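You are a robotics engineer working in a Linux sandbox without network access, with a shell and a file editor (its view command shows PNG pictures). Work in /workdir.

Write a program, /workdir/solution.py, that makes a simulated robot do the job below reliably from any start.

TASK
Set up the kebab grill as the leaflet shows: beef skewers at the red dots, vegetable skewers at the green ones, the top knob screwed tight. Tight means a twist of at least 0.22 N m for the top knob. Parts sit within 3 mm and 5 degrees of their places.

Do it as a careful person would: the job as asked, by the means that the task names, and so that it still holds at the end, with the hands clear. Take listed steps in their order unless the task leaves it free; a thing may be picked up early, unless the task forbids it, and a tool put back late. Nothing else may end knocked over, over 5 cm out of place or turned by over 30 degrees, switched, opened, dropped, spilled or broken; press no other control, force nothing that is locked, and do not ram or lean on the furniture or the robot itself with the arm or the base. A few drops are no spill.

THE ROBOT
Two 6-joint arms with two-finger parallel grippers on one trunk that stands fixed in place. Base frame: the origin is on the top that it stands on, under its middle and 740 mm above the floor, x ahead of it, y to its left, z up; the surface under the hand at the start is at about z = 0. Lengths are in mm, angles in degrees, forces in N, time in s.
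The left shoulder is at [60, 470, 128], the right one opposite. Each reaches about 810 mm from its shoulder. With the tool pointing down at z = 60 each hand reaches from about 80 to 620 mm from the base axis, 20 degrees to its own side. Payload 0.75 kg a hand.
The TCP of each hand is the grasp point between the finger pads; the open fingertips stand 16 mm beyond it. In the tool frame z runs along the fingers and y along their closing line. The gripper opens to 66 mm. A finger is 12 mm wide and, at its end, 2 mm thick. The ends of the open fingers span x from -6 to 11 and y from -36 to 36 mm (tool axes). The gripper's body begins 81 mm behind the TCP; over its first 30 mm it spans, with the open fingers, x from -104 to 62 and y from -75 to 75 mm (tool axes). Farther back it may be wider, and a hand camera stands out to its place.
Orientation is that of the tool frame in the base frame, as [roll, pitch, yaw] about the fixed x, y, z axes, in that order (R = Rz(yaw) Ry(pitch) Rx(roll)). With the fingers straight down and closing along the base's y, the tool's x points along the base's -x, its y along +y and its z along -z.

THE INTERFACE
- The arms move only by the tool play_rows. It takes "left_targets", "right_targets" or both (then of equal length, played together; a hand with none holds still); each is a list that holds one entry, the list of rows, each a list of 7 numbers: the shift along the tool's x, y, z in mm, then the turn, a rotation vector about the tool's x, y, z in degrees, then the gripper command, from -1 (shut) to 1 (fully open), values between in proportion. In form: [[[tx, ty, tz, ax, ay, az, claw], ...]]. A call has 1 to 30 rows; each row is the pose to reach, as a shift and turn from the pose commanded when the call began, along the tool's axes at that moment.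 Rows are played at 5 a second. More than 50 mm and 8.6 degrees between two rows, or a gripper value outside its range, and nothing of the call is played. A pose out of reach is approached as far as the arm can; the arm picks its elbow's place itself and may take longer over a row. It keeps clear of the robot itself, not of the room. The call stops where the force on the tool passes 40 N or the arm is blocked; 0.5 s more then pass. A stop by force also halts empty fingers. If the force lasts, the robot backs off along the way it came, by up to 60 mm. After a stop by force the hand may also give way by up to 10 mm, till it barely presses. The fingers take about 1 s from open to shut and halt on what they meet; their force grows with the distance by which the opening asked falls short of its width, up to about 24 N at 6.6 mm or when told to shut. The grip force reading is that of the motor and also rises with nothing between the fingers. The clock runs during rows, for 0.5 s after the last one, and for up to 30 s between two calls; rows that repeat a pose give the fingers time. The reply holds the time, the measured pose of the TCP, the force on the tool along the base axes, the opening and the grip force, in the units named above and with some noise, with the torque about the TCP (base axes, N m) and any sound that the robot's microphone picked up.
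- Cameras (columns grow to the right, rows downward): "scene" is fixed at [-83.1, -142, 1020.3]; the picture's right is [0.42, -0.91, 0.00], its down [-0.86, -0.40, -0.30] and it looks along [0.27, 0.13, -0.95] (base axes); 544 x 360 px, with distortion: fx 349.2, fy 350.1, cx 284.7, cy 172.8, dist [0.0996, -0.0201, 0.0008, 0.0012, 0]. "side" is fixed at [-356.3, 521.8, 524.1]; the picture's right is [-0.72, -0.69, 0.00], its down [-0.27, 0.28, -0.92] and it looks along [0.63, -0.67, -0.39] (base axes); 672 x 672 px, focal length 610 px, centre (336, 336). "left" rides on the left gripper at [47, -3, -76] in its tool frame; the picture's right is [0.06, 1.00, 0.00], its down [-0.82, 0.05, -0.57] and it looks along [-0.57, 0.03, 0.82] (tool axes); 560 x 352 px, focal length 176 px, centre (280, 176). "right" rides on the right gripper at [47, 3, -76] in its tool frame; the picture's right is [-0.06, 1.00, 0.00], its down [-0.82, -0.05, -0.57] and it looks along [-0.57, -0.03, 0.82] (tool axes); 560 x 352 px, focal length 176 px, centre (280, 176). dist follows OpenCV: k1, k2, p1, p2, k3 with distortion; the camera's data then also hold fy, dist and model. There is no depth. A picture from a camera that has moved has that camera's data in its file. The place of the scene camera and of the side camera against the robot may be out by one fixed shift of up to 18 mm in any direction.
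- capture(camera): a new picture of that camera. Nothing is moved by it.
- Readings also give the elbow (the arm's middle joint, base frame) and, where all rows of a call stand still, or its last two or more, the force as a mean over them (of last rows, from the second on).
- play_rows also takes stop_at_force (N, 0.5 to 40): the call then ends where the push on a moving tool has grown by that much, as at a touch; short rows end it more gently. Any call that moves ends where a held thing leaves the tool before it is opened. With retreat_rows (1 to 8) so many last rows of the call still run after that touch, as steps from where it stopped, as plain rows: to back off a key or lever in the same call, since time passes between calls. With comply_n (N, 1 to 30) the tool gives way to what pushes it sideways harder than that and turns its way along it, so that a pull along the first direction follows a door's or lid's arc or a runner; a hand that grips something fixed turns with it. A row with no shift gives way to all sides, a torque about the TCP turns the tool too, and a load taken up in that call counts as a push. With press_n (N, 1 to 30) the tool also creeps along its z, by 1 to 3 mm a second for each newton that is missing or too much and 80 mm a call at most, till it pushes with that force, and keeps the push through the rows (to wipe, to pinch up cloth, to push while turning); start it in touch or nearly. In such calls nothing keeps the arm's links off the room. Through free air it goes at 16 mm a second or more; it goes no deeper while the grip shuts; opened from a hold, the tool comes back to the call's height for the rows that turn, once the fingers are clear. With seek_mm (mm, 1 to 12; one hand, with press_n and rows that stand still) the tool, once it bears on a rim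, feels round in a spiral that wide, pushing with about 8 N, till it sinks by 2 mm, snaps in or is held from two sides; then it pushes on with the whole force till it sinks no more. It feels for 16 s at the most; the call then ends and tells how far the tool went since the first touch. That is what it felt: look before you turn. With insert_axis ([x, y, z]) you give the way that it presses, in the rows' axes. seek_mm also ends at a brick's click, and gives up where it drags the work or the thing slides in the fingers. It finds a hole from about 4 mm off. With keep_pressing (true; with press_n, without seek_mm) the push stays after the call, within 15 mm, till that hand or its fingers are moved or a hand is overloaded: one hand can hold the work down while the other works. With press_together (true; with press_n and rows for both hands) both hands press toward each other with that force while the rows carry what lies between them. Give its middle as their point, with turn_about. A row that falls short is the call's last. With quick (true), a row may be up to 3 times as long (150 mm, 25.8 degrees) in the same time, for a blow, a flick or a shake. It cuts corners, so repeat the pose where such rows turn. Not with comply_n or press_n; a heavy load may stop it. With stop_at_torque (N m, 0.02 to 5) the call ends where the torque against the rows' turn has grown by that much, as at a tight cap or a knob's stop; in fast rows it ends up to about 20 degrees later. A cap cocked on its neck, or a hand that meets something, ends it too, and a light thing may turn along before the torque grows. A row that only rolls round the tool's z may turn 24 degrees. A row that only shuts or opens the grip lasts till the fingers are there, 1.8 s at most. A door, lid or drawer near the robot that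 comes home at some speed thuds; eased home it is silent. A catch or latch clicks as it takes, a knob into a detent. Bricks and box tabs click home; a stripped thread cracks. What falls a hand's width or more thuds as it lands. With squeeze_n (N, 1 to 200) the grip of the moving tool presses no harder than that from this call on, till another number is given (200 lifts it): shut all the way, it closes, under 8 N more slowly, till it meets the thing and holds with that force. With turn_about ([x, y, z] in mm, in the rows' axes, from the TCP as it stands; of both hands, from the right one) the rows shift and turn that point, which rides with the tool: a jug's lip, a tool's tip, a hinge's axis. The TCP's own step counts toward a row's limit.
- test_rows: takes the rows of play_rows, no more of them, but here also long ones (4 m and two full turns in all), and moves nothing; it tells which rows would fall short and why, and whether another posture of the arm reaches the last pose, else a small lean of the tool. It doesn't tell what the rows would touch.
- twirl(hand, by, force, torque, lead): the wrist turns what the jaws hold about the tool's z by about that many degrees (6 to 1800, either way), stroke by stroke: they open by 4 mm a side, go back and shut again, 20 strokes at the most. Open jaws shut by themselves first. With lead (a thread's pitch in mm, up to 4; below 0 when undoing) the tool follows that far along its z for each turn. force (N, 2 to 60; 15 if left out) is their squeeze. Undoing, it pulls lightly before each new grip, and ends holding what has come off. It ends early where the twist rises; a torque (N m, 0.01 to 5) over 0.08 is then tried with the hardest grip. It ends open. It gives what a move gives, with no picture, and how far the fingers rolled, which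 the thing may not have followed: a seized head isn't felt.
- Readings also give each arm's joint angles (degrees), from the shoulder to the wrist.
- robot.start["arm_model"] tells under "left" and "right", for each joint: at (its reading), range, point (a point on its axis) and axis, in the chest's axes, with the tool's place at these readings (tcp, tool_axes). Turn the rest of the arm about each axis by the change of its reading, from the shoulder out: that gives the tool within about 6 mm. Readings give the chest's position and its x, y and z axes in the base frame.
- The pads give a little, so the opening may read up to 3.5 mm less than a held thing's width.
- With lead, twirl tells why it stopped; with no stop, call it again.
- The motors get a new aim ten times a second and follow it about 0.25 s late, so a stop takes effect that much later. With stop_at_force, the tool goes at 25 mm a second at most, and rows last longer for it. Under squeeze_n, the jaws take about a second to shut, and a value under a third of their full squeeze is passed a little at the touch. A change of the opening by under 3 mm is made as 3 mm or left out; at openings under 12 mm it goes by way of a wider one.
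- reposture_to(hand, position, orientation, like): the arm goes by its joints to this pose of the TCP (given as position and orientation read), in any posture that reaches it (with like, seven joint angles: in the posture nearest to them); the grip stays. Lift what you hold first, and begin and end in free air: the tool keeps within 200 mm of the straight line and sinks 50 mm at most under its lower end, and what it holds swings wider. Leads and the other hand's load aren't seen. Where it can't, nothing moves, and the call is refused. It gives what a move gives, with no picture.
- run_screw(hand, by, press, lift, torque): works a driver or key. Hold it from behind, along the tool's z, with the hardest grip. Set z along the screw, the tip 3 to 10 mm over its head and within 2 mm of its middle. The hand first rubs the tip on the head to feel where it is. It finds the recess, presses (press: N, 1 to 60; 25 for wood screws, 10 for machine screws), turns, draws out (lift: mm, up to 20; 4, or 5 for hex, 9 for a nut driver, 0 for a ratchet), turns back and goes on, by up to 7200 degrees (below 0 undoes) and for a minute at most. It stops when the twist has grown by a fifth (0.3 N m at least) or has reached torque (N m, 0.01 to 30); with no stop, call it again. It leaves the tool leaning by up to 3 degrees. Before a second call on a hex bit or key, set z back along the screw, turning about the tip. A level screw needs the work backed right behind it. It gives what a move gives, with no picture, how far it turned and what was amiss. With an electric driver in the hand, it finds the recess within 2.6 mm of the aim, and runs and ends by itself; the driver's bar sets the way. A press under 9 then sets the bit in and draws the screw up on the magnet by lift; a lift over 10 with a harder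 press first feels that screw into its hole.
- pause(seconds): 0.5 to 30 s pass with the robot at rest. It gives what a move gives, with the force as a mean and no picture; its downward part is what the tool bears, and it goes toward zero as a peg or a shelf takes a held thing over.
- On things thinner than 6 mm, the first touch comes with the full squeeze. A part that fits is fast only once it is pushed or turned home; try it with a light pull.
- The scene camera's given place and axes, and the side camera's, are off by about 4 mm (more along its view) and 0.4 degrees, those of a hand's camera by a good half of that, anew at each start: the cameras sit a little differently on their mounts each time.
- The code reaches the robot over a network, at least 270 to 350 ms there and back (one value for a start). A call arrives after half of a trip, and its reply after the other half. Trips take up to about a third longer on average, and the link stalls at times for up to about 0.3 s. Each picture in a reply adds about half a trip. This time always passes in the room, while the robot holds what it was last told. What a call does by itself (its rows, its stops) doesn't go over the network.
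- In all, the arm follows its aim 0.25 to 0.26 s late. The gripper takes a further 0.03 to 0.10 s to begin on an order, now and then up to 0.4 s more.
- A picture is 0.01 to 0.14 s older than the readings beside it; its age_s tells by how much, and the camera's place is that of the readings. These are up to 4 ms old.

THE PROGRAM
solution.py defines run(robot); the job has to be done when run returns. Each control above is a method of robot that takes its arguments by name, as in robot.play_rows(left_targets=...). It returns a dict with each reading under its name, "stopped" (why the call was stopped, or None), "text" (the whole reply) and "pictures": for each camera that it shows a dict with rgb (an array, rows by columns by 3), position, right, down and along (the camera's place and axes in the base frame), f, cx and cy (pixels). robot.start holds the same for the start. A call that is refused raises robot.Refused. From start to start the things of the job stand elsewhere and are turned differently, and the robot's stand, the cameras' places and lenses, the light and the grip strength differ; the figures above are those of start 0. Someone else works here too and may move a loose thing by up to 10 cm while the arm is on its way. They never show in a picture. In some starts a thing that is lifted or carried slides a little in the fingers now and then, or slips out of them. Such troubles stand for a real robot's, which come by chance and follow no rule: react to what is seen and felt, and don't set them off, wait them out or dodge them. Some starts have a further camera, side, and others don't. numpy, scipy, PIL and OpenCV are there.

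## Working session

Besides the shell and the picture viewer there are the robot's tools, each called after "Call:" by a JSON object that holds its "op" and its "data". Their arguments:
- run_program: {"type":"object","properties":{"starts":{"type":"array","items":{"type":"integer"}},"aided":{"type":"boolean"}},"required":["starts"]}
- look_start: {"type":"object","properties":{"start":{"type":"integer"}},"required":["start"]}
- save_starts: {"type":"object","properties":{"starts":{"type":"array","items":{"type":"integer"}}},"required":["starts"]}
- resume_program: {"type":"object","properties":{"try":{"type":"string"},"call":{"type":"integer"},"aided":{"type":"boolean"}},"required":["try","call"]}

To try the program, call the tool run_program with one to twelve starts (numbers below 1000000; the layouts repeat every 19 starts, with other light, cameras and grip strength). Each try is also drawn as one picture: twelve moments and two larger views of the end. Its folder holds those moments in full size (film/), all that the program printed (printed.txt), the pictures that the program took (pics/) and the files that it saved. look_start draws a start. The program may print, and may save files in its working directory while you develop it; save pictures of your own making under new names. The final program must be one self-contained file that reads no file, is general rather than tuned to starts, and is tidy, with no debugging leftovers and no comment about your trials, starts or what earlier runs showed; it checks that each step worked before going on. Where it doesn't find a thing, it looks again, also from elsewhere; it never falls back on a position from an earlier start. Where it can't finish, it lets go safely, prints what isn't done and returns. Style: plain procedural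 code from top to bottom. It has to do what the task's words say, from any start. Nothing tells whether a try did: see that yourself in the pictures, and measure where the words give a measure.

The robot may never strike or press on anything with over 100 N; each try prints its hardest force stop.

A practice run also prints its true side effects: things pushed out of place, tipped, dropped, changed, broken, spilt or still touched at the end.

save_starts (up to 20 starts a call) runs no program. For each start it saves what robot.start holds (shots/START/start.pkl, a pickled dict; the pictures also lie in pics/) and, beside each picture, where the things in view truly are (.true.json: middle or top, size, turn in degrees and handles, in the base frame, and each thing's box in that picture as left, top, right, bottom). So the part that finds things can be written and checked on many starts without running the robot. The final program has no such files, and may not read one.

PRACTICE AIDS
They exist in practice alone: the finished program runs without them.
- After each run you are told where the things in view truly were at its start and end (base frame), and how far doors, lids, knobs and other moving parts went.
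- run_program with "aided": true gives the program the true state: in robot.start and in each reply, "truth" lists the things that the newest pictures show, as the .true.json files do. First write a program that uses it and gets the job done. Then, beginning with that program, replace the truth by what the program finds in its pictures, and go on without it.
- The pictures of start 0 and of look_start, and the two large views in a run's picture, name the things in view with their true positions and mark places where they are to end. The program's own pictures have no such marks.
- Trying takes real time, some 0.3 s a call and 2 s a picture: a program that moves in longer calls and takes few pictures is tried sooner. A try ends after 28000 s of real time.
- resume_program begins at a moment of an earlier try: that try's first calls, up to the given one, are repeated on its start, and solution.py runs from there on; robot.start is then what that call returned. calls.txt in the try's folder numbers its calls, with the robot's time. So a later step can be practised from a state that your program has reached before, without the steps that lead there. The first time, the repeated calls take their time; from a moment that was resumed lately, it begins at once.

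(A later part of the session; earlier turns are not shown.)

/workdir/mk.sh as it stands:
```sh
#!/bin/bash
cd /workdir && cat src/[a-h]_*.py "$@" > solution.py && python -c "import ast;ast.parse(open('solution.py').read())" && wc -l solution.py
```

```bash
cd /workdir && cat src/g_survey.py src/g_zlost.py
```

```text
# ---------------------------------------------------------------- survey of the table from above

CELL = 2.5
GRID = np.stack(np.meshgrid(np.arange(-100, 760, CELL), np.arange(-560, 560, CELL), [0.0], indexing="ij"), -1)[:, :, 0]
PATCH = np.stack(np.meshgrid(*[np.arange(-50, 51) * CELL] * 2, indexing="ij"), -1)
RACK = np.array([[i * 62.0, j * 62.0, 0] for i in (-1, 0, 1) for j in (-0.5, 0.5)])


def add_shades(view):
    """Adds maps of how grey, light, red and green each pixel is against the wood of the table."""
    logs = np.log(view["rgb"] + 6)
    warm, plum, light = logs @ [1, 0, -1], logs @ [1, -2, 1], logs.mean(-1)
    table = GRID[(GRID[..., 0] > 0) & (GRID[..., 0] < 560) & (np.abs(GRID[..., 1]) < 400)][::7]
    uv = project(view, table)
    wood = sample(np.dstack([warm, plum, light]).astype(np.float32), uv[sample(view["open"], uv) > 0.99])
    wood = np.median(wood[wood[:, 0] >= np.percentile(wood[:, 0], 45)], 0)
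    view["shades"] = np.dstack([np.clip((wood[0] - warm - 0.04) / 0.28, 0, 1), np.clip(light - wood[2], -1, 1),
                                np.clip((plum - wood[1] - 0.15) / 0.4, 0, 1), np.clip((wood[1] - plum - 0.15) / 0.3, 0, 1)]).astype(np.float32)
    return view


def from_above(view, z):
    return sample(view["shades"], project(view, GRID + [0, 0, z]))


def band(r0, r1, at=(0, 0)):
    r = norm(PATCH - at, axis=-1)
    return np.clip(np.minimum(r - r0 if r0 else CELL, r1 - r) / CELL + 0.5, 0, 1)


def mean_in(image, mask):
    return cv2.filter2D(image, -1, (mask / mask.sum()).astype(np.float32), borderType=cv2.BORDER_REPLICATE)


def peaks(score, least, apart, count):
    """Places and heights of the best peaks of a score map."""
    score, found = score.copy(), []
    while len(found) < count and score.max() > least:
        at = GRID.reshape(-1, 3)[np.argmax(score)]
        found.append((at, float(score.max())))
        score[norm(GRID - at, axis=-1) < apart] = -9
    return found


def spot_base(view):
    top = from_above(view, PLATE)
    both = top[..., 0] + top[..., 1]
    found = peaks(np.minimum(mean_in(top[..., 0], band(60, 97)), mean_in(both, band(85, 99)) - mean_in(both, band(104, 116))), 0.45, 200, 1)
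    return found[0][0] if found else None


def star_mask(yaw, grow):
    mask = band(0, 12 + grow)
    for a in yaw + np.arange(6) * np.pi / 3:
        along, across = PATCH @ [np.cos(a), np.sin(a)], PATCH @ [-np.sin(a), np.cos(a)]
        spoke = np.clip((2.5 + grow - np.abs(across)) / CELL + 0.5, 0, 1) * (along > 0) * (along < PEGS - 9)
        mask = np.maximum.reduce([mask, spoke, band(max(8 - grow, 0), 11 + grow, polar(PEGS, a)[:2])])
    return mask


def ring_score(view, r, z):
    """How well the picture's edges run round a level circle about each place."""
    top = cv2.GaussianBlur(sample(view["rgb"], project(view, GRID + [0, 0, z])), (0, 0), 0.6)
    slope = ((cv2.Sobel(top, -1, 0, 1) + 1j * cv2.Sobel(top, -1, 1, 0)) ** 2).mean(-1) / 64
    slope /= np.abs(slope) + 9
    kernel = band(r - 2.5, r + 2.5)
    kernel = kernel * np.exp(2j * bearing(PATCH)) / kernel.sum()
    return sum(cv2.filter2D(np.float32(f(slope)), -1, np.float32(f(kernel))) for f in (np.real, np.imag))


def part_scores(view):
    """For each kind of part, how well it would explain the picture at each place, and how much this picture counts there."""
    grey, light = np.moveaxis(from_above(view, 12)[..., :2], -1, 0)
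    body, hole, round_it = mean_in(grey, band(15, 25)), mean_in(grey, band(0, 8)), mean_in(grey, band(31, 40))
    scores = {"cup": np.minimum(body, hole + 0.1) - round_it,
              "collar": body - round_it - 0.8 * hole + 0.4 * mean_in(light, band(15, 25)),
              "knob": np.minimum(mean_in(grey, band(0, 14)) - mean_in(grey, band(21, 29)), -1.3 * mean_in(light, band(0, 6))),
              "guard": ring_score(view, 22, 164)}
    grey = from_above(view, 4)[..., 0]
    scores["star"] = np.max([mean_in(grey, star_mask(a, 0)) - 1.5 * mean_in(grey, band(0, 82) * (1 - star_mask(a, 5)))
                             for a in rad(np.arange(0, 60, 5))], 0)
    eye = view["T"][:3, 3]
    steep = np.float32((eye[2] / norm(GRID - eye, axis=-1)) ** 4)
    return {kind: (score, steep * sample(view["open"], project(view, GRID + [0, 0, SHAPES[kind][0][2]]))) for kind, score in scores.items()}


def skewer_scores(view):
    """How well a beef or a vegetable skewer, standing at each place, would explain the picture."""
    return np.mean([from_above(view, z)[..., 2:] for z in np.arange(50, 195, 12)], 0)


def spot_rack(view):
    food = skewer_scores(view).max(-1)
    food = mean_in(food, band(0, 6)) - 0.7 * mean_in(food, band(22, 34))
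    yaws = rad(np.arange(0, 180, 3))
    racks = np.array([mean_in(food, sum(band(0, 3, p[:2]) for p in RACK @ turn(2, a).T)) for a in yaws])
    found = peaks(racks.max(0), 0.12, 200, 1)
    return frame(found[0][0], turn(2, yaws[np.argmax(racks.max((1, 2)))])) if found else None


def spot_leaflet(view):
    """The middle of the leaflet's foot, with x into the leaflet, and the foot's length; None if it isn't seen."""
    top = from_above(view, 5)
    paper = (cv2.GaussianBlur(top[..., 0], (0, 0), 1) > 0.4) & (GRID[..., 0] > 380) & (GRID[..., 0] < 680)
    paper |= (top[..., 2:].max(-1) > 0.2) | (top[..., 1] < -0.5)
    paper = ndimage.binary_opening(ndimage.binary_fill_holes(paper & (GRID[..., 0] > 380)), np.ones((27, 45)))
    labels, n = ndimage.label(paper & (np.abs(GRID[..., 1]) < 480))
    if not n:
        return None
    paper = labels == 1 + np.argmax(np.bincount(labels.ravel())[1:])
    columns = np.flatnonzero(paper.any(0))
    foot = GRID[paper.argmax(0)[columns], columns]
    foot = foot[foot[:, 0] < np.percentile(foot[:, 0], 20) + 25]
    slope, x = np.polyfit(foot[:, 1], foot[:, 0], 1)
    y = (foot[0, 1] + foot[-1, 1]) / 2
    return frame([x + slope * y, y, 0], turn(2, -np.arctan(slope))), foot[-1, 1] - foot[0, 1]


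def best_views(views, kind, T, count=2):
    """The hand pictures that show a place best."""
    top = SHAPES[kind][-1][2]
    P = apply(T, np.r_[polar(SHAPES[kind][-1][0], np.arange(6.0), top), [[0, 0, top / 2]]])
    walls = walls_round(T)
    rated = [((sample(v["open"], project(v, P)) * unblocked(v["T"][:3, 3], P, walls)).mean() ** 4 * v["T"][2, 3]
              / norm(v["T"][:3, 3] - P[-1]) ** 2, i) for i, v in enumerate(views) if "hand" in v]
    return [views[i] for worth, i in sorted(rated, reverse=True)[:count] if worth > 4e-4]


def add_heat(heat, view):
    """Adds a picture's evidence for standing parts to the sums."""
    for kind, (score, weight) in part_scores(add_shades(view)).items():
        heat[kind] = heat.get(kind, 0) + np.float32([score * weight, weight])
    del view["shades"]


def look_down(at, top=0.0, size=40.0, distances=(170, 340)):
    """A picture of a place from above, by the hand that gets there; None if neither does."""
    P = at + np.r_[polar(size, np.arange(6.0), top), [[0, 0, 0]]]
    for h in sorted(HANDS, key=lambda h: norm(SHOULDER[h] - at) + dice.uniform(0, 120)):
        park(OTHER[h])
        view = peer(h, P, walls_round(frame(at)), distances, (50, 88))
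        if view:
            return view
    return None


def on_table(at):
    return frame([at[0], at[1], grill["T"][2, 3]])


def vacant(score, lost=None):
    """The score map without the places that are taken or out of reach."""
    taken = [[*grill["T"][:2, 3], 112], [0, 0, 70]] + [[*p[:2], 40] for p in posts["rack"]] + [[*SHOULDER[h][:2], 115] for h in HANDS]
    taken += [[*p["T"][:2, 3], SHAPES[p["kind"]][0][0] + 12] for p in parts if not p["placed"] and p is not lost]
    score = score * (GRID[..., 0] > -40) * (np.abs(GRID[..., 1]) < 520)
    for x, y, r in taken:
        score[np.hypot(GRID[..., 0] - x, GRID[..., 1] - y) < r] = 0
    return score


def find_standing(views, heat, kind, count):
    """Poses of up to so many parts of a kind; doubtful ones get a closer look."""
    found, doubtful = [], []
    for at, height in peaks(vacant(heat[kind][0] / (heat[kind][1] + 0.2)), 0.15, 40, count + 6):
        shown = best_views(views, kind, on_table(at)) if height > {"collar": 0.2, "guard": 0.25}.get(kind, 0.35) else []
        T, share = locate(shown, kind, on_table(at), 12) if shown else (None, 0)
        if share > 0.6:
            found.append((share + height, T))
        else:
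            doubtful.append((height, on_table(at)))
    for height, T in doubtful[:4]:
        view = look_down(T[:3, 3], SHAPES[kind][-1][2]) if len(found) < count else None
        if view:
            views.append(view)
            T, share = locate([view], kind, T, 14)
            log("doubt", kind, height, share, T[:3, 3])
            found += [(share, T)] * int(share > 0.6 or share + height > 1.25)
    return [T for _, T in sorted(found, key=lambda f: -f[0])[:count]]


def note_rack(scene):
    """Finds the full rack in the scene picture and notes its skewers."""
    rack = spot_rack(add_shades(scene))
    if rack is None:
        trouble("the skewers aren't found")
    places = apply(rack, RACK)
    posts["rack"] = np.array([[*p[:2], r, 0, top] for r, top in ((11, 38), (36, 9)) for p in places])
    food = np.array([skewer_scores(scene)[norm(GRID - p, axis=-1) < 7].mean(0) for p in places])
    parts[:] = [p for p in parts if p["kind"] not in SKEWERS]
    for k, p in enumerate(places[np.argsort(food[:, 1] - food[:, 0])]):
        add_part(SKEWERS[k // 3], raised(on_table(p), IN_RACK))


def stand_clear():
    """Marks what is fixed in the room and takes both hands out of the picture."""
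    posts["mast"] = np.array([[0, 0, 55, 0, 110], [-20, 0, 45, 0, 250], [-60, 0, 45, 200, 400], [-110, 0, 50, 350, 600]], float)
    slabs["wall"] = frame([800, 0, 0]), np.array([150, 2000, 2000])
    slabs["other kit"] = frame([450, 750, 0]), np.array([250, 300, 220])
    slabs["odds and ends"] = frame([420, 550, 0]), np.array([270, 205, 35])
    slabs["leaflet"] = frame([440, -170, 0], turn(1, rad(28))) @ frame([100, 0, 160]), np.array([100, 280, 170])
    slabs["unknown"] = frame([380, 0, 0]), np.array([320, 320, 205])
    for h in HANDS:
        renew_aim(h)
        T = arms[h]["T"]
        a = bearing(T[:3, 3] - SHOULDER[h])
        glide(h, frame(T[:3, 3] + polar(-45, a, 60), turn(2, a) @ turn(1, rad(-12)) @ turn(2, -a) @ T[:3, :3]), 1.0)
    slabs["tall"] = frame([275, 40, 0]), np.array([70, 90, 260])
    for h in HANDS:
        park(h)


def survey():
    """Finds the base, the leaflet and the rack, calibrates the arms and finds all parts."""
    for attempt in range(4):
        scene = add_shades(look("scene"))
        at, rack = spot_base(scene), spot_rack(scene)
        if at is None or rack is None:
            continue
        grill["T"] = frame(at)
        slabs.pop("tall", None)
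        mark_base(25)
        slabs["unknown"] = frame([380, 0, 0]), np.array([280, 300, 165])
        posts["rack"] = np.array([[*p[:2], 35, 0, 205] for p in apply(rack, RACK)])
        views = calibrate()
        if views:
            break
        for h in HANDS:
            correct_arm(h, np.zeros(6), arms[h]["given mount"])
    else:
        trouble("the grill's base or the skewers aren't found")
    bot["scene shift"] = frame(np.r_[grill["T"][:2, 3] - at[:2], 0])
    scene = look("scene")
    bot["first scene"] = scene["rgb"]
    note_rack(scene)
    leaflet = spot_leaflet(scene)
    if leaflet is not None:
        slabs["leaflet"] = leaflet[0] @ frame([-10, 0, 0], turn(1, rad(28))) @ frame([100, 0, 160]), np.array([100, leaflet[1] / 2 + 15, 170])
    heat = {}
    for view in [scene] + views:
        add_heat(heat, view)
    for kind, count in (("star", 1), ("guard", 1), ("collar", 1), ("cup", 6), ("knob", 1)):
        for T in find_standing(views, heat, kind, count):
            add_part(kind, T)
    del slabs["unknown"]



# ---------------------------------------------------------------- looking for a part that is lost

# tilts at which a part can come to rest, each with the height of its foot's middle
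RESTS = {"collar": ((0, 0), (180, 21), (90, 28), (30, 14)), "guard": ((0, 0), (90, 22.5)), "star": ((0, 0),),
         "cup": ((0, 0), (118, 29.4), (75, 21), (180, 42), (22, 8)), "knob": ((0, 0), (180, 21.4), (90, 16.5)),
         **{k: ((90, 13), (75, 3), (105, 54)) for k in SKEWERS}}


def hide_known(view):
    """Marks the things whose places are known as unseen in a picture."""
    for x, y, r, foot, top in np.vstack([*posts.values(), *[arm_posts(h) for h in HANDS if h != view.get("hand")]]):
        P = np.vstack([polar(1.05 * r + 2, np.arange(12) * np.pi / 6, z) for z in np.linspace(foot, top, 4)]) + [x, y, 0]
        P = P[apply(inv(view["T"]), P)[:, 2] > 20]
        if len(P):
            cover(view, P, 1)
    T, half = slabs["leaflet"]
    P = apply(T, half * np.array([[-0.9, y, z] for y in np.linspace(-1, 1, 7) for z in np.linspace(-1, 1, 7)]))
    P = P[apply(inv(view["T"]), P)[:, 2] > 20]
    if len(P):
        cover(view, P, 1)


def strange_map(view, kind):
    """How much the picture shows, at each place, of something that may be a lost part of that kind."""
    view = dict(view, open=view["open"].copy())
    hide_known(view)
    logs = cv2.GaussianBlur(np.log(view["rgb"] + 20), (0, 0), 0.8)
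    busy = np.clip(norm(np.dstack([cv2.Sobel(logs, -1, 1, 0), cv2.Sobel(logs, -1, 0, 1)]), axis=-1) / 1.2 - 0.15, 0, 1)
    busy = food_map(view, kind) if kind in SKEWERS else busy
    if "hand" not in view:
        change = logs - cv2.GaussianBlur(np.log(bot["first scene"] + 20), (0, 0), 0.8)
        busy = busy * np.clip(cv2.dilate(norm(change - np.median(change, (0, 1)), axis=-1), np.ones((3, 3))) / 0.15 - 0.5, 0, 1)
    busy = sample(np.float32(busy * view["open"]), project(view, GRID + 15 * UP))
    busy = mean_in(busy, band(0, size_of(kind)) + band(0, 0.6 * size_of(kind))) * size_of(kind) / 25
    return busy * (GRID[..., 0] > -60) * (GRID[..., 0] < 660) * (np.abs(GRID[..., 1]) < 500)


def size_of(kind):
    return max(SHAPES[kind][0][0], SHAPES[kind][-1][2] / 2.5)


def search(view, kind, at):
    """Looks for a part that has come to rest in any way about a place; returns its pose and the share of its edges that agree."""
    out, length = norm((at - grill["T"][:3, 3])[:2]), SHAPES[kind][-1][2]
    floors = grill["T"][2, 3] + np.array([0] * int(out > RIM - 25) + [PLATE] * int(out < RIM))
    yaws = rad(np.arange(0, 180, 4) if kind == "guard" else np.arange(0, 360, 6 if kind in SKEWERS else 10))
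    starts = np.array([frame([at[0], at[1], floor], turn(2, yaw)) @ frame([-length / 2 * np.sin(rad(tilt)), 0, z], turn(1, rad(tilt)))
                       for floor in floors for tilt, z in RESTS[kind] for yaw in (yaws if tilt % 180 else [0])])
    if kind not in SKEWERS:
        return locate([view], kind, starts, 36 if kind == "guard" else 26, tries=20)
    poses = np.vstack([shifted(T, 28, 4) for T in starts])
    score = food_scores(view, kind, poses) - 0.4 * np.abs(poses[:, 2, 2])
    return locate([view], kind, poses[np.argsort(-score)[:8]], 12, tries=8) if score.max() > 0.3 else (starts[0], 0.0)


def nearness(at, scale):
    return 1 / (1 + (norm((GRID - at)[..., :2], axis=-1) / scale) ** 2)


def scan(view, part, spot, guesses):
    """The best pose of a part that a hand's picture shows, among the guesses or about a spot, and the share of its edges that agree."""
    kind = part["kind"]
    found = [locate([view], kind, guesses, 9, 2.0) if len(guesses) else (None, 0.0)]
    if found[0][1] > 0.65:
        return found[0]
    places = [at for at, _ in peaks(strange_map(view, kind) * nearness(spot, 90), 0.08, 1.8 * size_of(kind), 2)]
    found += [search(view, kind, at) for at in places + [spot] * int(norm((spot - grill["T"][:3, 3])[:2]) < RIM + 40)]
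    if kind not in SKEWERS:
        score, weight = part_scores(add_shades(view))[kind]
        found += [locate([view], kind, on_table(at), 14) for at, _ in peaks(vacant(score * (weight > 0.1), part) * nearness(spot, 150), 0.15, 40, 2)]
    others = np.array([p["T"][:3, 3] for p in parts if p is not part] + [[0, 0, 0]])
    return max(found, key=lambda f: f[1] if f[1] and norm(others - f[0][:3, 3], axis=1).min() > 9 else 0)


def find_again(part, last, guesses):
    """Looks for a part: where it may well be, where the scene has changed, and then all over the table."""
    kind, top = part["kind"], SHAPES[part["kind"]][-1][2]
    posts.pop(part["name"], None)
    changes = peaks(strange_map(look("scene"), kind) * nearness(last, 200), 0.05, 1.8 * size_of(kind), 3)
    likely = [(at, []) for at, height in changes if height > 0.25] + [(G[0, :3, 3], G) for G in guesses]
    likely += [(at, []) for at, height in changes if height <= 0.25] + [(last, [])]
    rest = sorted((np.array([x, y, 0.0]) for x in (110, 290, 470) for y in (-330, -160, 10, 180, 330)), key=lambda at: norm(at - last))
    slabs["unknown"] = on_table(last), np.array([170, 170, top + 15])
    log("LOOK FOR", part["name"], last, str([(tuple(int(c) for c in at[:2]), round(x, 2)) for at, x in changes]))
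    for spot, poses in 2 * likely + [(at, []) for at in rest]:
        view = look_down(spot, 10, 1.3 * size_of(kind), (150 + top, 340 + top / 2))
        T, share = scan(view, part, spot, poses) if view else (None, 0.0)
        log("scan", spot, share, *([T[:3, 3], deg(np.arccos(T[2, 2]))] if share else []))
        if share > 0.62:
            break
    del slabs["unknown"]
    if share <= 0.62:
        trouble("the %s isn't found" % kind)
    part["T"] = T
    mark_part(part)


def move_base(T):
    """Notes the base's new pose; what is on it has gone along."""
    for part in parts:
        if part["placed"]:
            part["T"] = T @ inv(grill["T"]) @ part["T"]
    grill["T"] = T
    mark_base()


def fit_base(view, spread):
    """Follows shifts of the base in a hand's picture; False if the picture shows that the base isn't there."""
    B = grill["T"]
    shot = view, lambda u: inv(B @ nudge(np.r_[u[:3], 0, 0, u[3]])) @ view["T"], base_edges
    u, _, share, count = fit([shot], np.zeros(4), [spread, spread, 0.4, spread / 160])
    log("base", share, count, u * [1, 1, 1, 57])
    if share > 0.6 and count > 14:
        move_base(B @ nudge([u[0], u[1], 0, 0, 0, u[3]]))
    return share > 0.4 or count < 25


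def find_base(h):
    """Has a free hand look, from afar and then from near, where the base is."""
    for attempt in range(4):
        B, rim = grill["T"], polar(RIM, np.arange(6.0), PLATE)
        slabs["unknown"] = B, np.array([120, 120, STUD_TOP])
        view = peer(h, apply(B, rim), posts["mast"], (280, 450), (40, 85))
        del slabs["unknown"]
        if view is None:
            continue
        if fit_base(view, 0.8):
            break
        at = spot_base(add_shades(view))
        sight = sight_base(view, B if at is None or attempt == 3 else on_table(at) @ frame(R=B[:3, :3]), True)
        log("FIND BASE", at, sight is not None)
        if sight:
            T = view["T"] @ inv(sight[0])
            move_base(on_table(T[:3, 3]) @ frame(R=turn(2, bearing(T[:3, 0]))))
            fit_base(view, 4.0)
            view = peer(h, apply(grill["T"], rim), posts["mast"], (170, 300), (40, 85))
            if view is None or fit_base(view, 3.0):
                break
    log("BASE AT", grill["T"][:3, 3], deg(bearing(grill["T"][:3, 0])))
    park(h)
```

```bash
cd /workdir && cat src/x_dev.py src/y_full.py src/y_scen.py
```

```text
import pickle, time, traceback, base64
LOG=[]; META=[]; COUNT={'calls':0,'pics':0}
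np.set_printoptions(precision=1,suppress=True,linewidth=200)
def log(*a):
    if len(LOG)%10==0: open('log.txt','w').write('\n'.join(LOG)+'\n')
    LOG.append('%d %.0fs p%d '%(COUNT['calls'],bot['reply']['clock'],COUNT['pics'])+' '.join('%.2f'%x if isinstance(x,(float,np.floating)) else str(np.array(x)).replace('\n','') if isinstance(x,list) else str(x) for x in a))
class Spy:
    def __init__(s,r): s.r=r; s.start=r.start; s.Refused=r.Refused
    def __getattr__(s,n):
        def f(**k):
            COUNT['calls']+=1; COUNT['pics']+=n=='capture'
            o=getattr(s.r,n)(**k)
            if n!='capture':
                if o.get('stopped') or n not in('play_rows','pause','reposture_to'): log(n,'|',o.get('stopped'),'|',o['text'][:400] if n!='play_rows' else '')
                TRACE.append((COUNT['calls'],n,{a:b for a,b in o.items() if a not in('pictures','truth')}))
            else:
                TRUTH[COUNT['pics']]=o.get('truth')
                if COUNT['pics']==1: log('keys',str(list(o)))
            return o
        return f
TRACE=[]; TRUTH={}; STATES={}
_look=look
def look(camera):
    v=_look(camera); v['n']=COUNT['pics']; v['opening']=arms[camera]['opening'] if camera in HANDS else 0; META.append(v)
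    if len(META)>26: [META[-27].pop(k,None) for k in ('rgb','open','shades','slope')]
    return v
def checkpoint(tag):
    STATES[COUNT['calls']]=pickle.dumps(dict(arms={h:{k:x for k,x in a.items() if k!='blank'} for h,a in arms.items()},posts=posts,slabs=slabs,grill={k:x for k,x in grill.items()},parts=parts,count=COUNT,bot={k:x for k,x in bot.items() if k not in('robot','reply','first scene')})); log('CHECKPOINT',tag)
def restore(robot,d,n):
    O=pickle.load(open(d+'/out.pkl','rb')); S=pickle.loads(O['states'][n]); bot['robot']=robot; cv2.setNumThreads(1)
    for d,k in ((arms,'arms'),(posts,'posts'),(slabs,'slabs'),(grill,'grill'),(COUNT,'count')): d.clear(); d.update(S[k])
    for h in HANDS: arms[h]['blank']=O['arms'][h]['blank']
    bot.update(S['bot']); bot['first scene']=np.float32(O['first']); parts[:]=S['parts']; COUNT['pics']=0; call('pause',seconds=0.5)
def run(robot):
    t0=time.time()
    try: dev_main(Spy(robot))
    except Exception: LOG.append(traceback.format_exc()[-900:]); print(LOG[-1][-90:])
    finally:
        open('log.txt','w').write('\n'.join(LOG)+'\n')
        keep=[{k:x for k,x in v.items() if k not in('rgb','open','shades','scores','slope')} for v in META]
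        pickle.dump(dict(views=keep,arms=arms,grill=grill,parts=parts,posts=posts,trace=TRACE,truth=TRUTH,states=STATES,first=np.uint8(bot.get('first scene',0))),open('out.pkl','wb'))
        import resource; R=resource.getrusage(0); print('real %.0f cpu %.0f+%.0f MB %d'%(time.time()-t0,R.ru_utime,R.ru_stime,R.ru_maxrss/1000))
_leave=leave
def leave(h,part,place,seat):
    if part['kind']=='star' and foot_of(h,part,seat)[2]>4.5 and part['touches']<2:
        P=apply(grill['T'],np.vstack([polar(62,np.arange(6.),228),[[0,0,240]]]))
        for k in range(2):
            v=peer(OTHER[h],P,posts['mast'],(130,210),(-5,12) if k else (12,35))
            if v: v.update(kind='star',G1=part['grasp'],holder=arms[h]['T'],stall=True)
        park(OTHER[h])
    return _leave(h,part,place,seat)
def dev_main(robot):
    wake(robot)
    try:
        stand_clear(); survey(); log('survey',' '.join('%s%d,%d'%(p['name'][:2],*p['T'][:2,3]) for p in parts)); checkpoint('survey')
        assemble()
    except RuntimeError as why: log('STOP',why); print('Stopped:',why)
    finish(); look('scene')
    print("Not done: " + ", ".join(still_to_do()) if still_to_do() else "done")
import os
SCEN=[
 {('guard',1):'tilt',('cup',2):'mid',('beef',1):'lift'},
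 {('collar',1):'mid',('cup',3):'base',('star',1):'lift'},
 {('collar',1):'shift',('guard',1):'shift',('cup',1):'shift',('beef',1):'rack',('star',1):'shift',('knob',1):'shift'},
 {('cup',1):'bring',('cup',4):'bring',('beef',2):'bring'},
 {('guard',1):'mid',('knob',1):'lift',('knob',2):'bring'},
 {('collar',1):'base',('beef',2):'base',('knob',1):'base'},
 {('vege',1):'lift',('star',1):'mid'},
 {('guard',1):'bring',('vege',3):'mid'},
 {('guard',1):'tilt',('star',1):'bring'},
]
EV={}; NTH={}; NOW=[None]
_mount=mount; _lift=lift; _bring=bring; _follow=follow; _true=star_is_true
def star_is_true(p): return _true(p) and p['touches']>1
def drop(h):
    NOW[0]=None; log('EVENT drop'); set_grip(h,FULL,3); set_grip(h,0); trouble('induced')
def mount(h,part,G,place):
    k=part['kind'].split()[0]; k=k[:4] if 'skewer' in part['kind'] else k; NTH[k]=NTH.get(k,0)+1; e=NOW[0]=EV.get((k,NTH[k]))
    if e: log('EVENT',e)
    if e=='shift':
        best=None
        for _ in range(300):
            T=frame(polar(dice.uniform(45,95),dice.uniform(0,7)))@part['T']; rest=np.vstack([g for n,g in posts.items() if n!=part['name']])
            if gap_to_posts(T[None,:3,3]+5*UP,SHAPES[part['kind']][0][0],rest)>10 and room_to_take(h,dict(part,T=T),G)>4: best=T; break
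        if best is not None: log('EVENT by',(part['T']-best)[:2,3]); part['T']=best; mark_part(part)
    if e=='rack':
        for p in parts:
            if p['kind'] in SKEWERS: p['T']=frame([35,-15,0])@p['T']; mark_part(p)
        posts['rack'][:,:2]+=[35,-15]
    if e=='base':
        d=(grill['T']-fk(h,ik(h,seat_of(part['kind'],place)@G)))[:3,3]*0+unit((SHOULDER[h]-grill['T'][:3,3])*[1,1,0])*(60 if k=='collar' else 30)
        move_base(frame(d)@grill['T']@frame(R=turn(2,rad(6)))); log('EVENT by',d)
    return _mount(h,part,G,place)
def lift(h,part):
    _lift(h,part)
    if NOW[0]=='tilt':
        T=fk(h,arms[h]['goal']); p=T[:3,3]; glide(h,nudge(np.r_[p,T[:3,1]*rad(14)])@frame(-p)@T); drop(h)
    if NOW[0]=='lift': drop(h)
def follow(h,path,pace=1.0,**k):
    if NOW[0]=='mid!' and len(path)>8: _follow(h,path[:len(path)//2],pace); drop(h)
    return _follow(h,path,pace,**k)
def bring(h,part,seats,top):
    if NOW[0]=='mid': NOW[0]='mid!'
    k=_bring(h,part,seats,top)
    if NOW[0]=='bring': drop(h)
    return k
_tighten=tighten
def tighten(h,part,G,high,z):
    r=_tighten(h,part,G,high,z)
    if r and len(EV)==2:
        a0=high+wrap(bearing((inv(knob_poses(G,high,0)@inv(G))@fk(h,arms[h]['goal'])@inv(G))[:3,0])); set_grip(h,46); out=[]
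        play(h,[ik(h,knob_poses(G,a0-rad(6),z))]*2); play(h,[ik(h,knob_poses(G,a0-rad(12),z))]*2)
        for k,a in enumerate(a0-rad(12)+rad(np.arange(3,45,3))):
            if k==3: set_grip(h,0)
            play(h,[ik(h,knob_poses(G,a,z))]*3); out.append(round(100*bot['reply'][h+'_moment'][2]))
        log('UNDO',str(out)); set_grip(h,46); _follow(h,ik(h,knob_poses(G,np.linspace(a,high,20),z))); return _tighten(h,part,G,high,z)
    return r
def dev_main(robot):
    n=0
    while True:
        try: os.mkdir('/tmp/scen/%d'%n); break
        except FileExistsError: n+=1
    EV.update(SCEN[n%len(SCEN)]); wake(robot); log('SCENARIO',n,str(EV)); print('scenario',n)
    try:
        stand_clear(); survey(); log('survey',' '.join('%s%d,%d'%(p['name'][:2],*p['T'][:2,3]) for p in parts)); checkpoint('survey')
        assemble()
    except RuntimeError as why: log('STOP',why); print('Stopped:',why)
    finish(); look('scene')
    print("Not done: " + ", ".join(still_to_do()) if still_to_do() else "done")
```

```bash
cd /workdir && rm -rf /tmp/scen; mkdir -p /tmp/scen && cp -r src bak/src_013 && ./mk.sh src/x_dev.py src/y_scen.py && df -h /workdir | tail -1 && free -m | head -2 && cat dig.py && cat t74.py
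```

```text
2204 solution.py
/dev/vda        252G  3.9G   78G   5% /
               total        used        free      shared  buff/cache   available
Mem:            3984         362        3438          13         414        3622
import re,sys
for d in sys.argv[2:]:
    L=open(d+'/log.txt').read().split('MOUNT ')[1:]
    for b in L:
        if not re.search(sys.argv[1],b.split('\n')[0]): continue
        ls=b.split('\n'); w=ls[0].split('[')[0].split(); out='%s %s%s@%s %s%s%s/%s'%(d.split('start')[-1],w[0][:2],w[-6],w[-5][0],w[-4][0],w[-2][:2],w[-1][0],w[-3].split('.')[0])
        for l in ls[1:]:
            w=l.split()
            if len(w)<4: continue
            r=re.sub(r'\s+',' ',' '.join(w[3:])).replace('[ ','[').replace(' ]',']'); nums=re.findall(r'-?\d+\.?\d*',r)
            if w[3]=='locate': out+=' L%s(%.0f)'%(nums[1][1:],sum(float(x)**2 for x in nums[2:4])**.5)
            elif w[3]=='hold': out+=' H%s[%s %s %s]'%(nums[0][1:],nums[1],nums[3],nums[5])
            elif w[3]=='side': out+=' %s S%s[%s z%s|%.0f %s q%s]'%(w[2],nums[0][1:],nums[1][:-1],nums[2][:-3],float(nums[3]),nums[4][:-1],nums[5][:-1])
            elif w[3]=='at': out+=' %.0f'%float(nums[3])
            elif w[3]=='wiggle': out+=' w%.0f'%float(nums[1])
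            elif w[3]=='bring' and w[4]=='False': out+=' FREE'
            elif w[3]=='LEFT': out+=' | %s LEFT%s(%s %s %s)'%(w[2],nums[1][1:],*nums[2:5])+(' %s'%nums[5] if 'star' in r else '')
            elif w[3] in('TROUBLE','FIND','PINCH','PUT'): out+=' | '+w[2]+' '+r[:40]
        print(out)
# true end offsets against nominal places
from lib import *
for d in sys.argv[1:]:
    O=pickle.load(open(d+'/out.pkl','rb')); B=O['grill']['T']
    for label,n in (('end',max(O['truth'])),):
        tr=O['truth'][n]; b=[t for t in tr if 'base' in t['name']][0]; c=np.array(b['centre'][:2]); y0=rad(b['yaw']+90)
        fine=y0+wrap(bearing(B[:3,0])-y0,np.pi/3)
        out=[]; cups={}
        for t in tr:
            p=np.array(t['centre'][:2])-c
            if 'cup' in t['name'] or 'skewer' in t['name']:
                k=int(np.round((bearing(p)-y0)/(np.pi/3)))%6; a=fine+k*np.pi/3
                r=(p@polar(1,a)[:2]-60,p@polar(1,a+np.pi/2)[:2])
                if 'cup' in t['name']: cups[k]=r
                else: out.append((k,t['name'][0],r,t['tilt']))
        st=[t for t in tr if 'star' in t['name']][0]
        print(d[-2:],'yawerr %.1f base %s'%(deg(fine-y0),(B[:2,3]-c).round(1)),'star',np.array(st['centre'][:2])-c,'%.1f'%deg(wrap(rad(st['yaw']+90)-fine,np.pi/3)),st['tilt'],'|',' '.join('%d%s(%.1f,%.1f)=%.1f/%d'%(k,n,*r,norm(r),tl) for k,n,r,tl in sorted(out)), '| cups max %.1f'%max(norm(r) for r in cups.values()),
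          [ (t['name'][7:9],tuple(np.array(t['centre'][:2])-c),t['tilt']) for t in tr if 'heater' in t['name']].__repr__().replace('np.float64',''))
```

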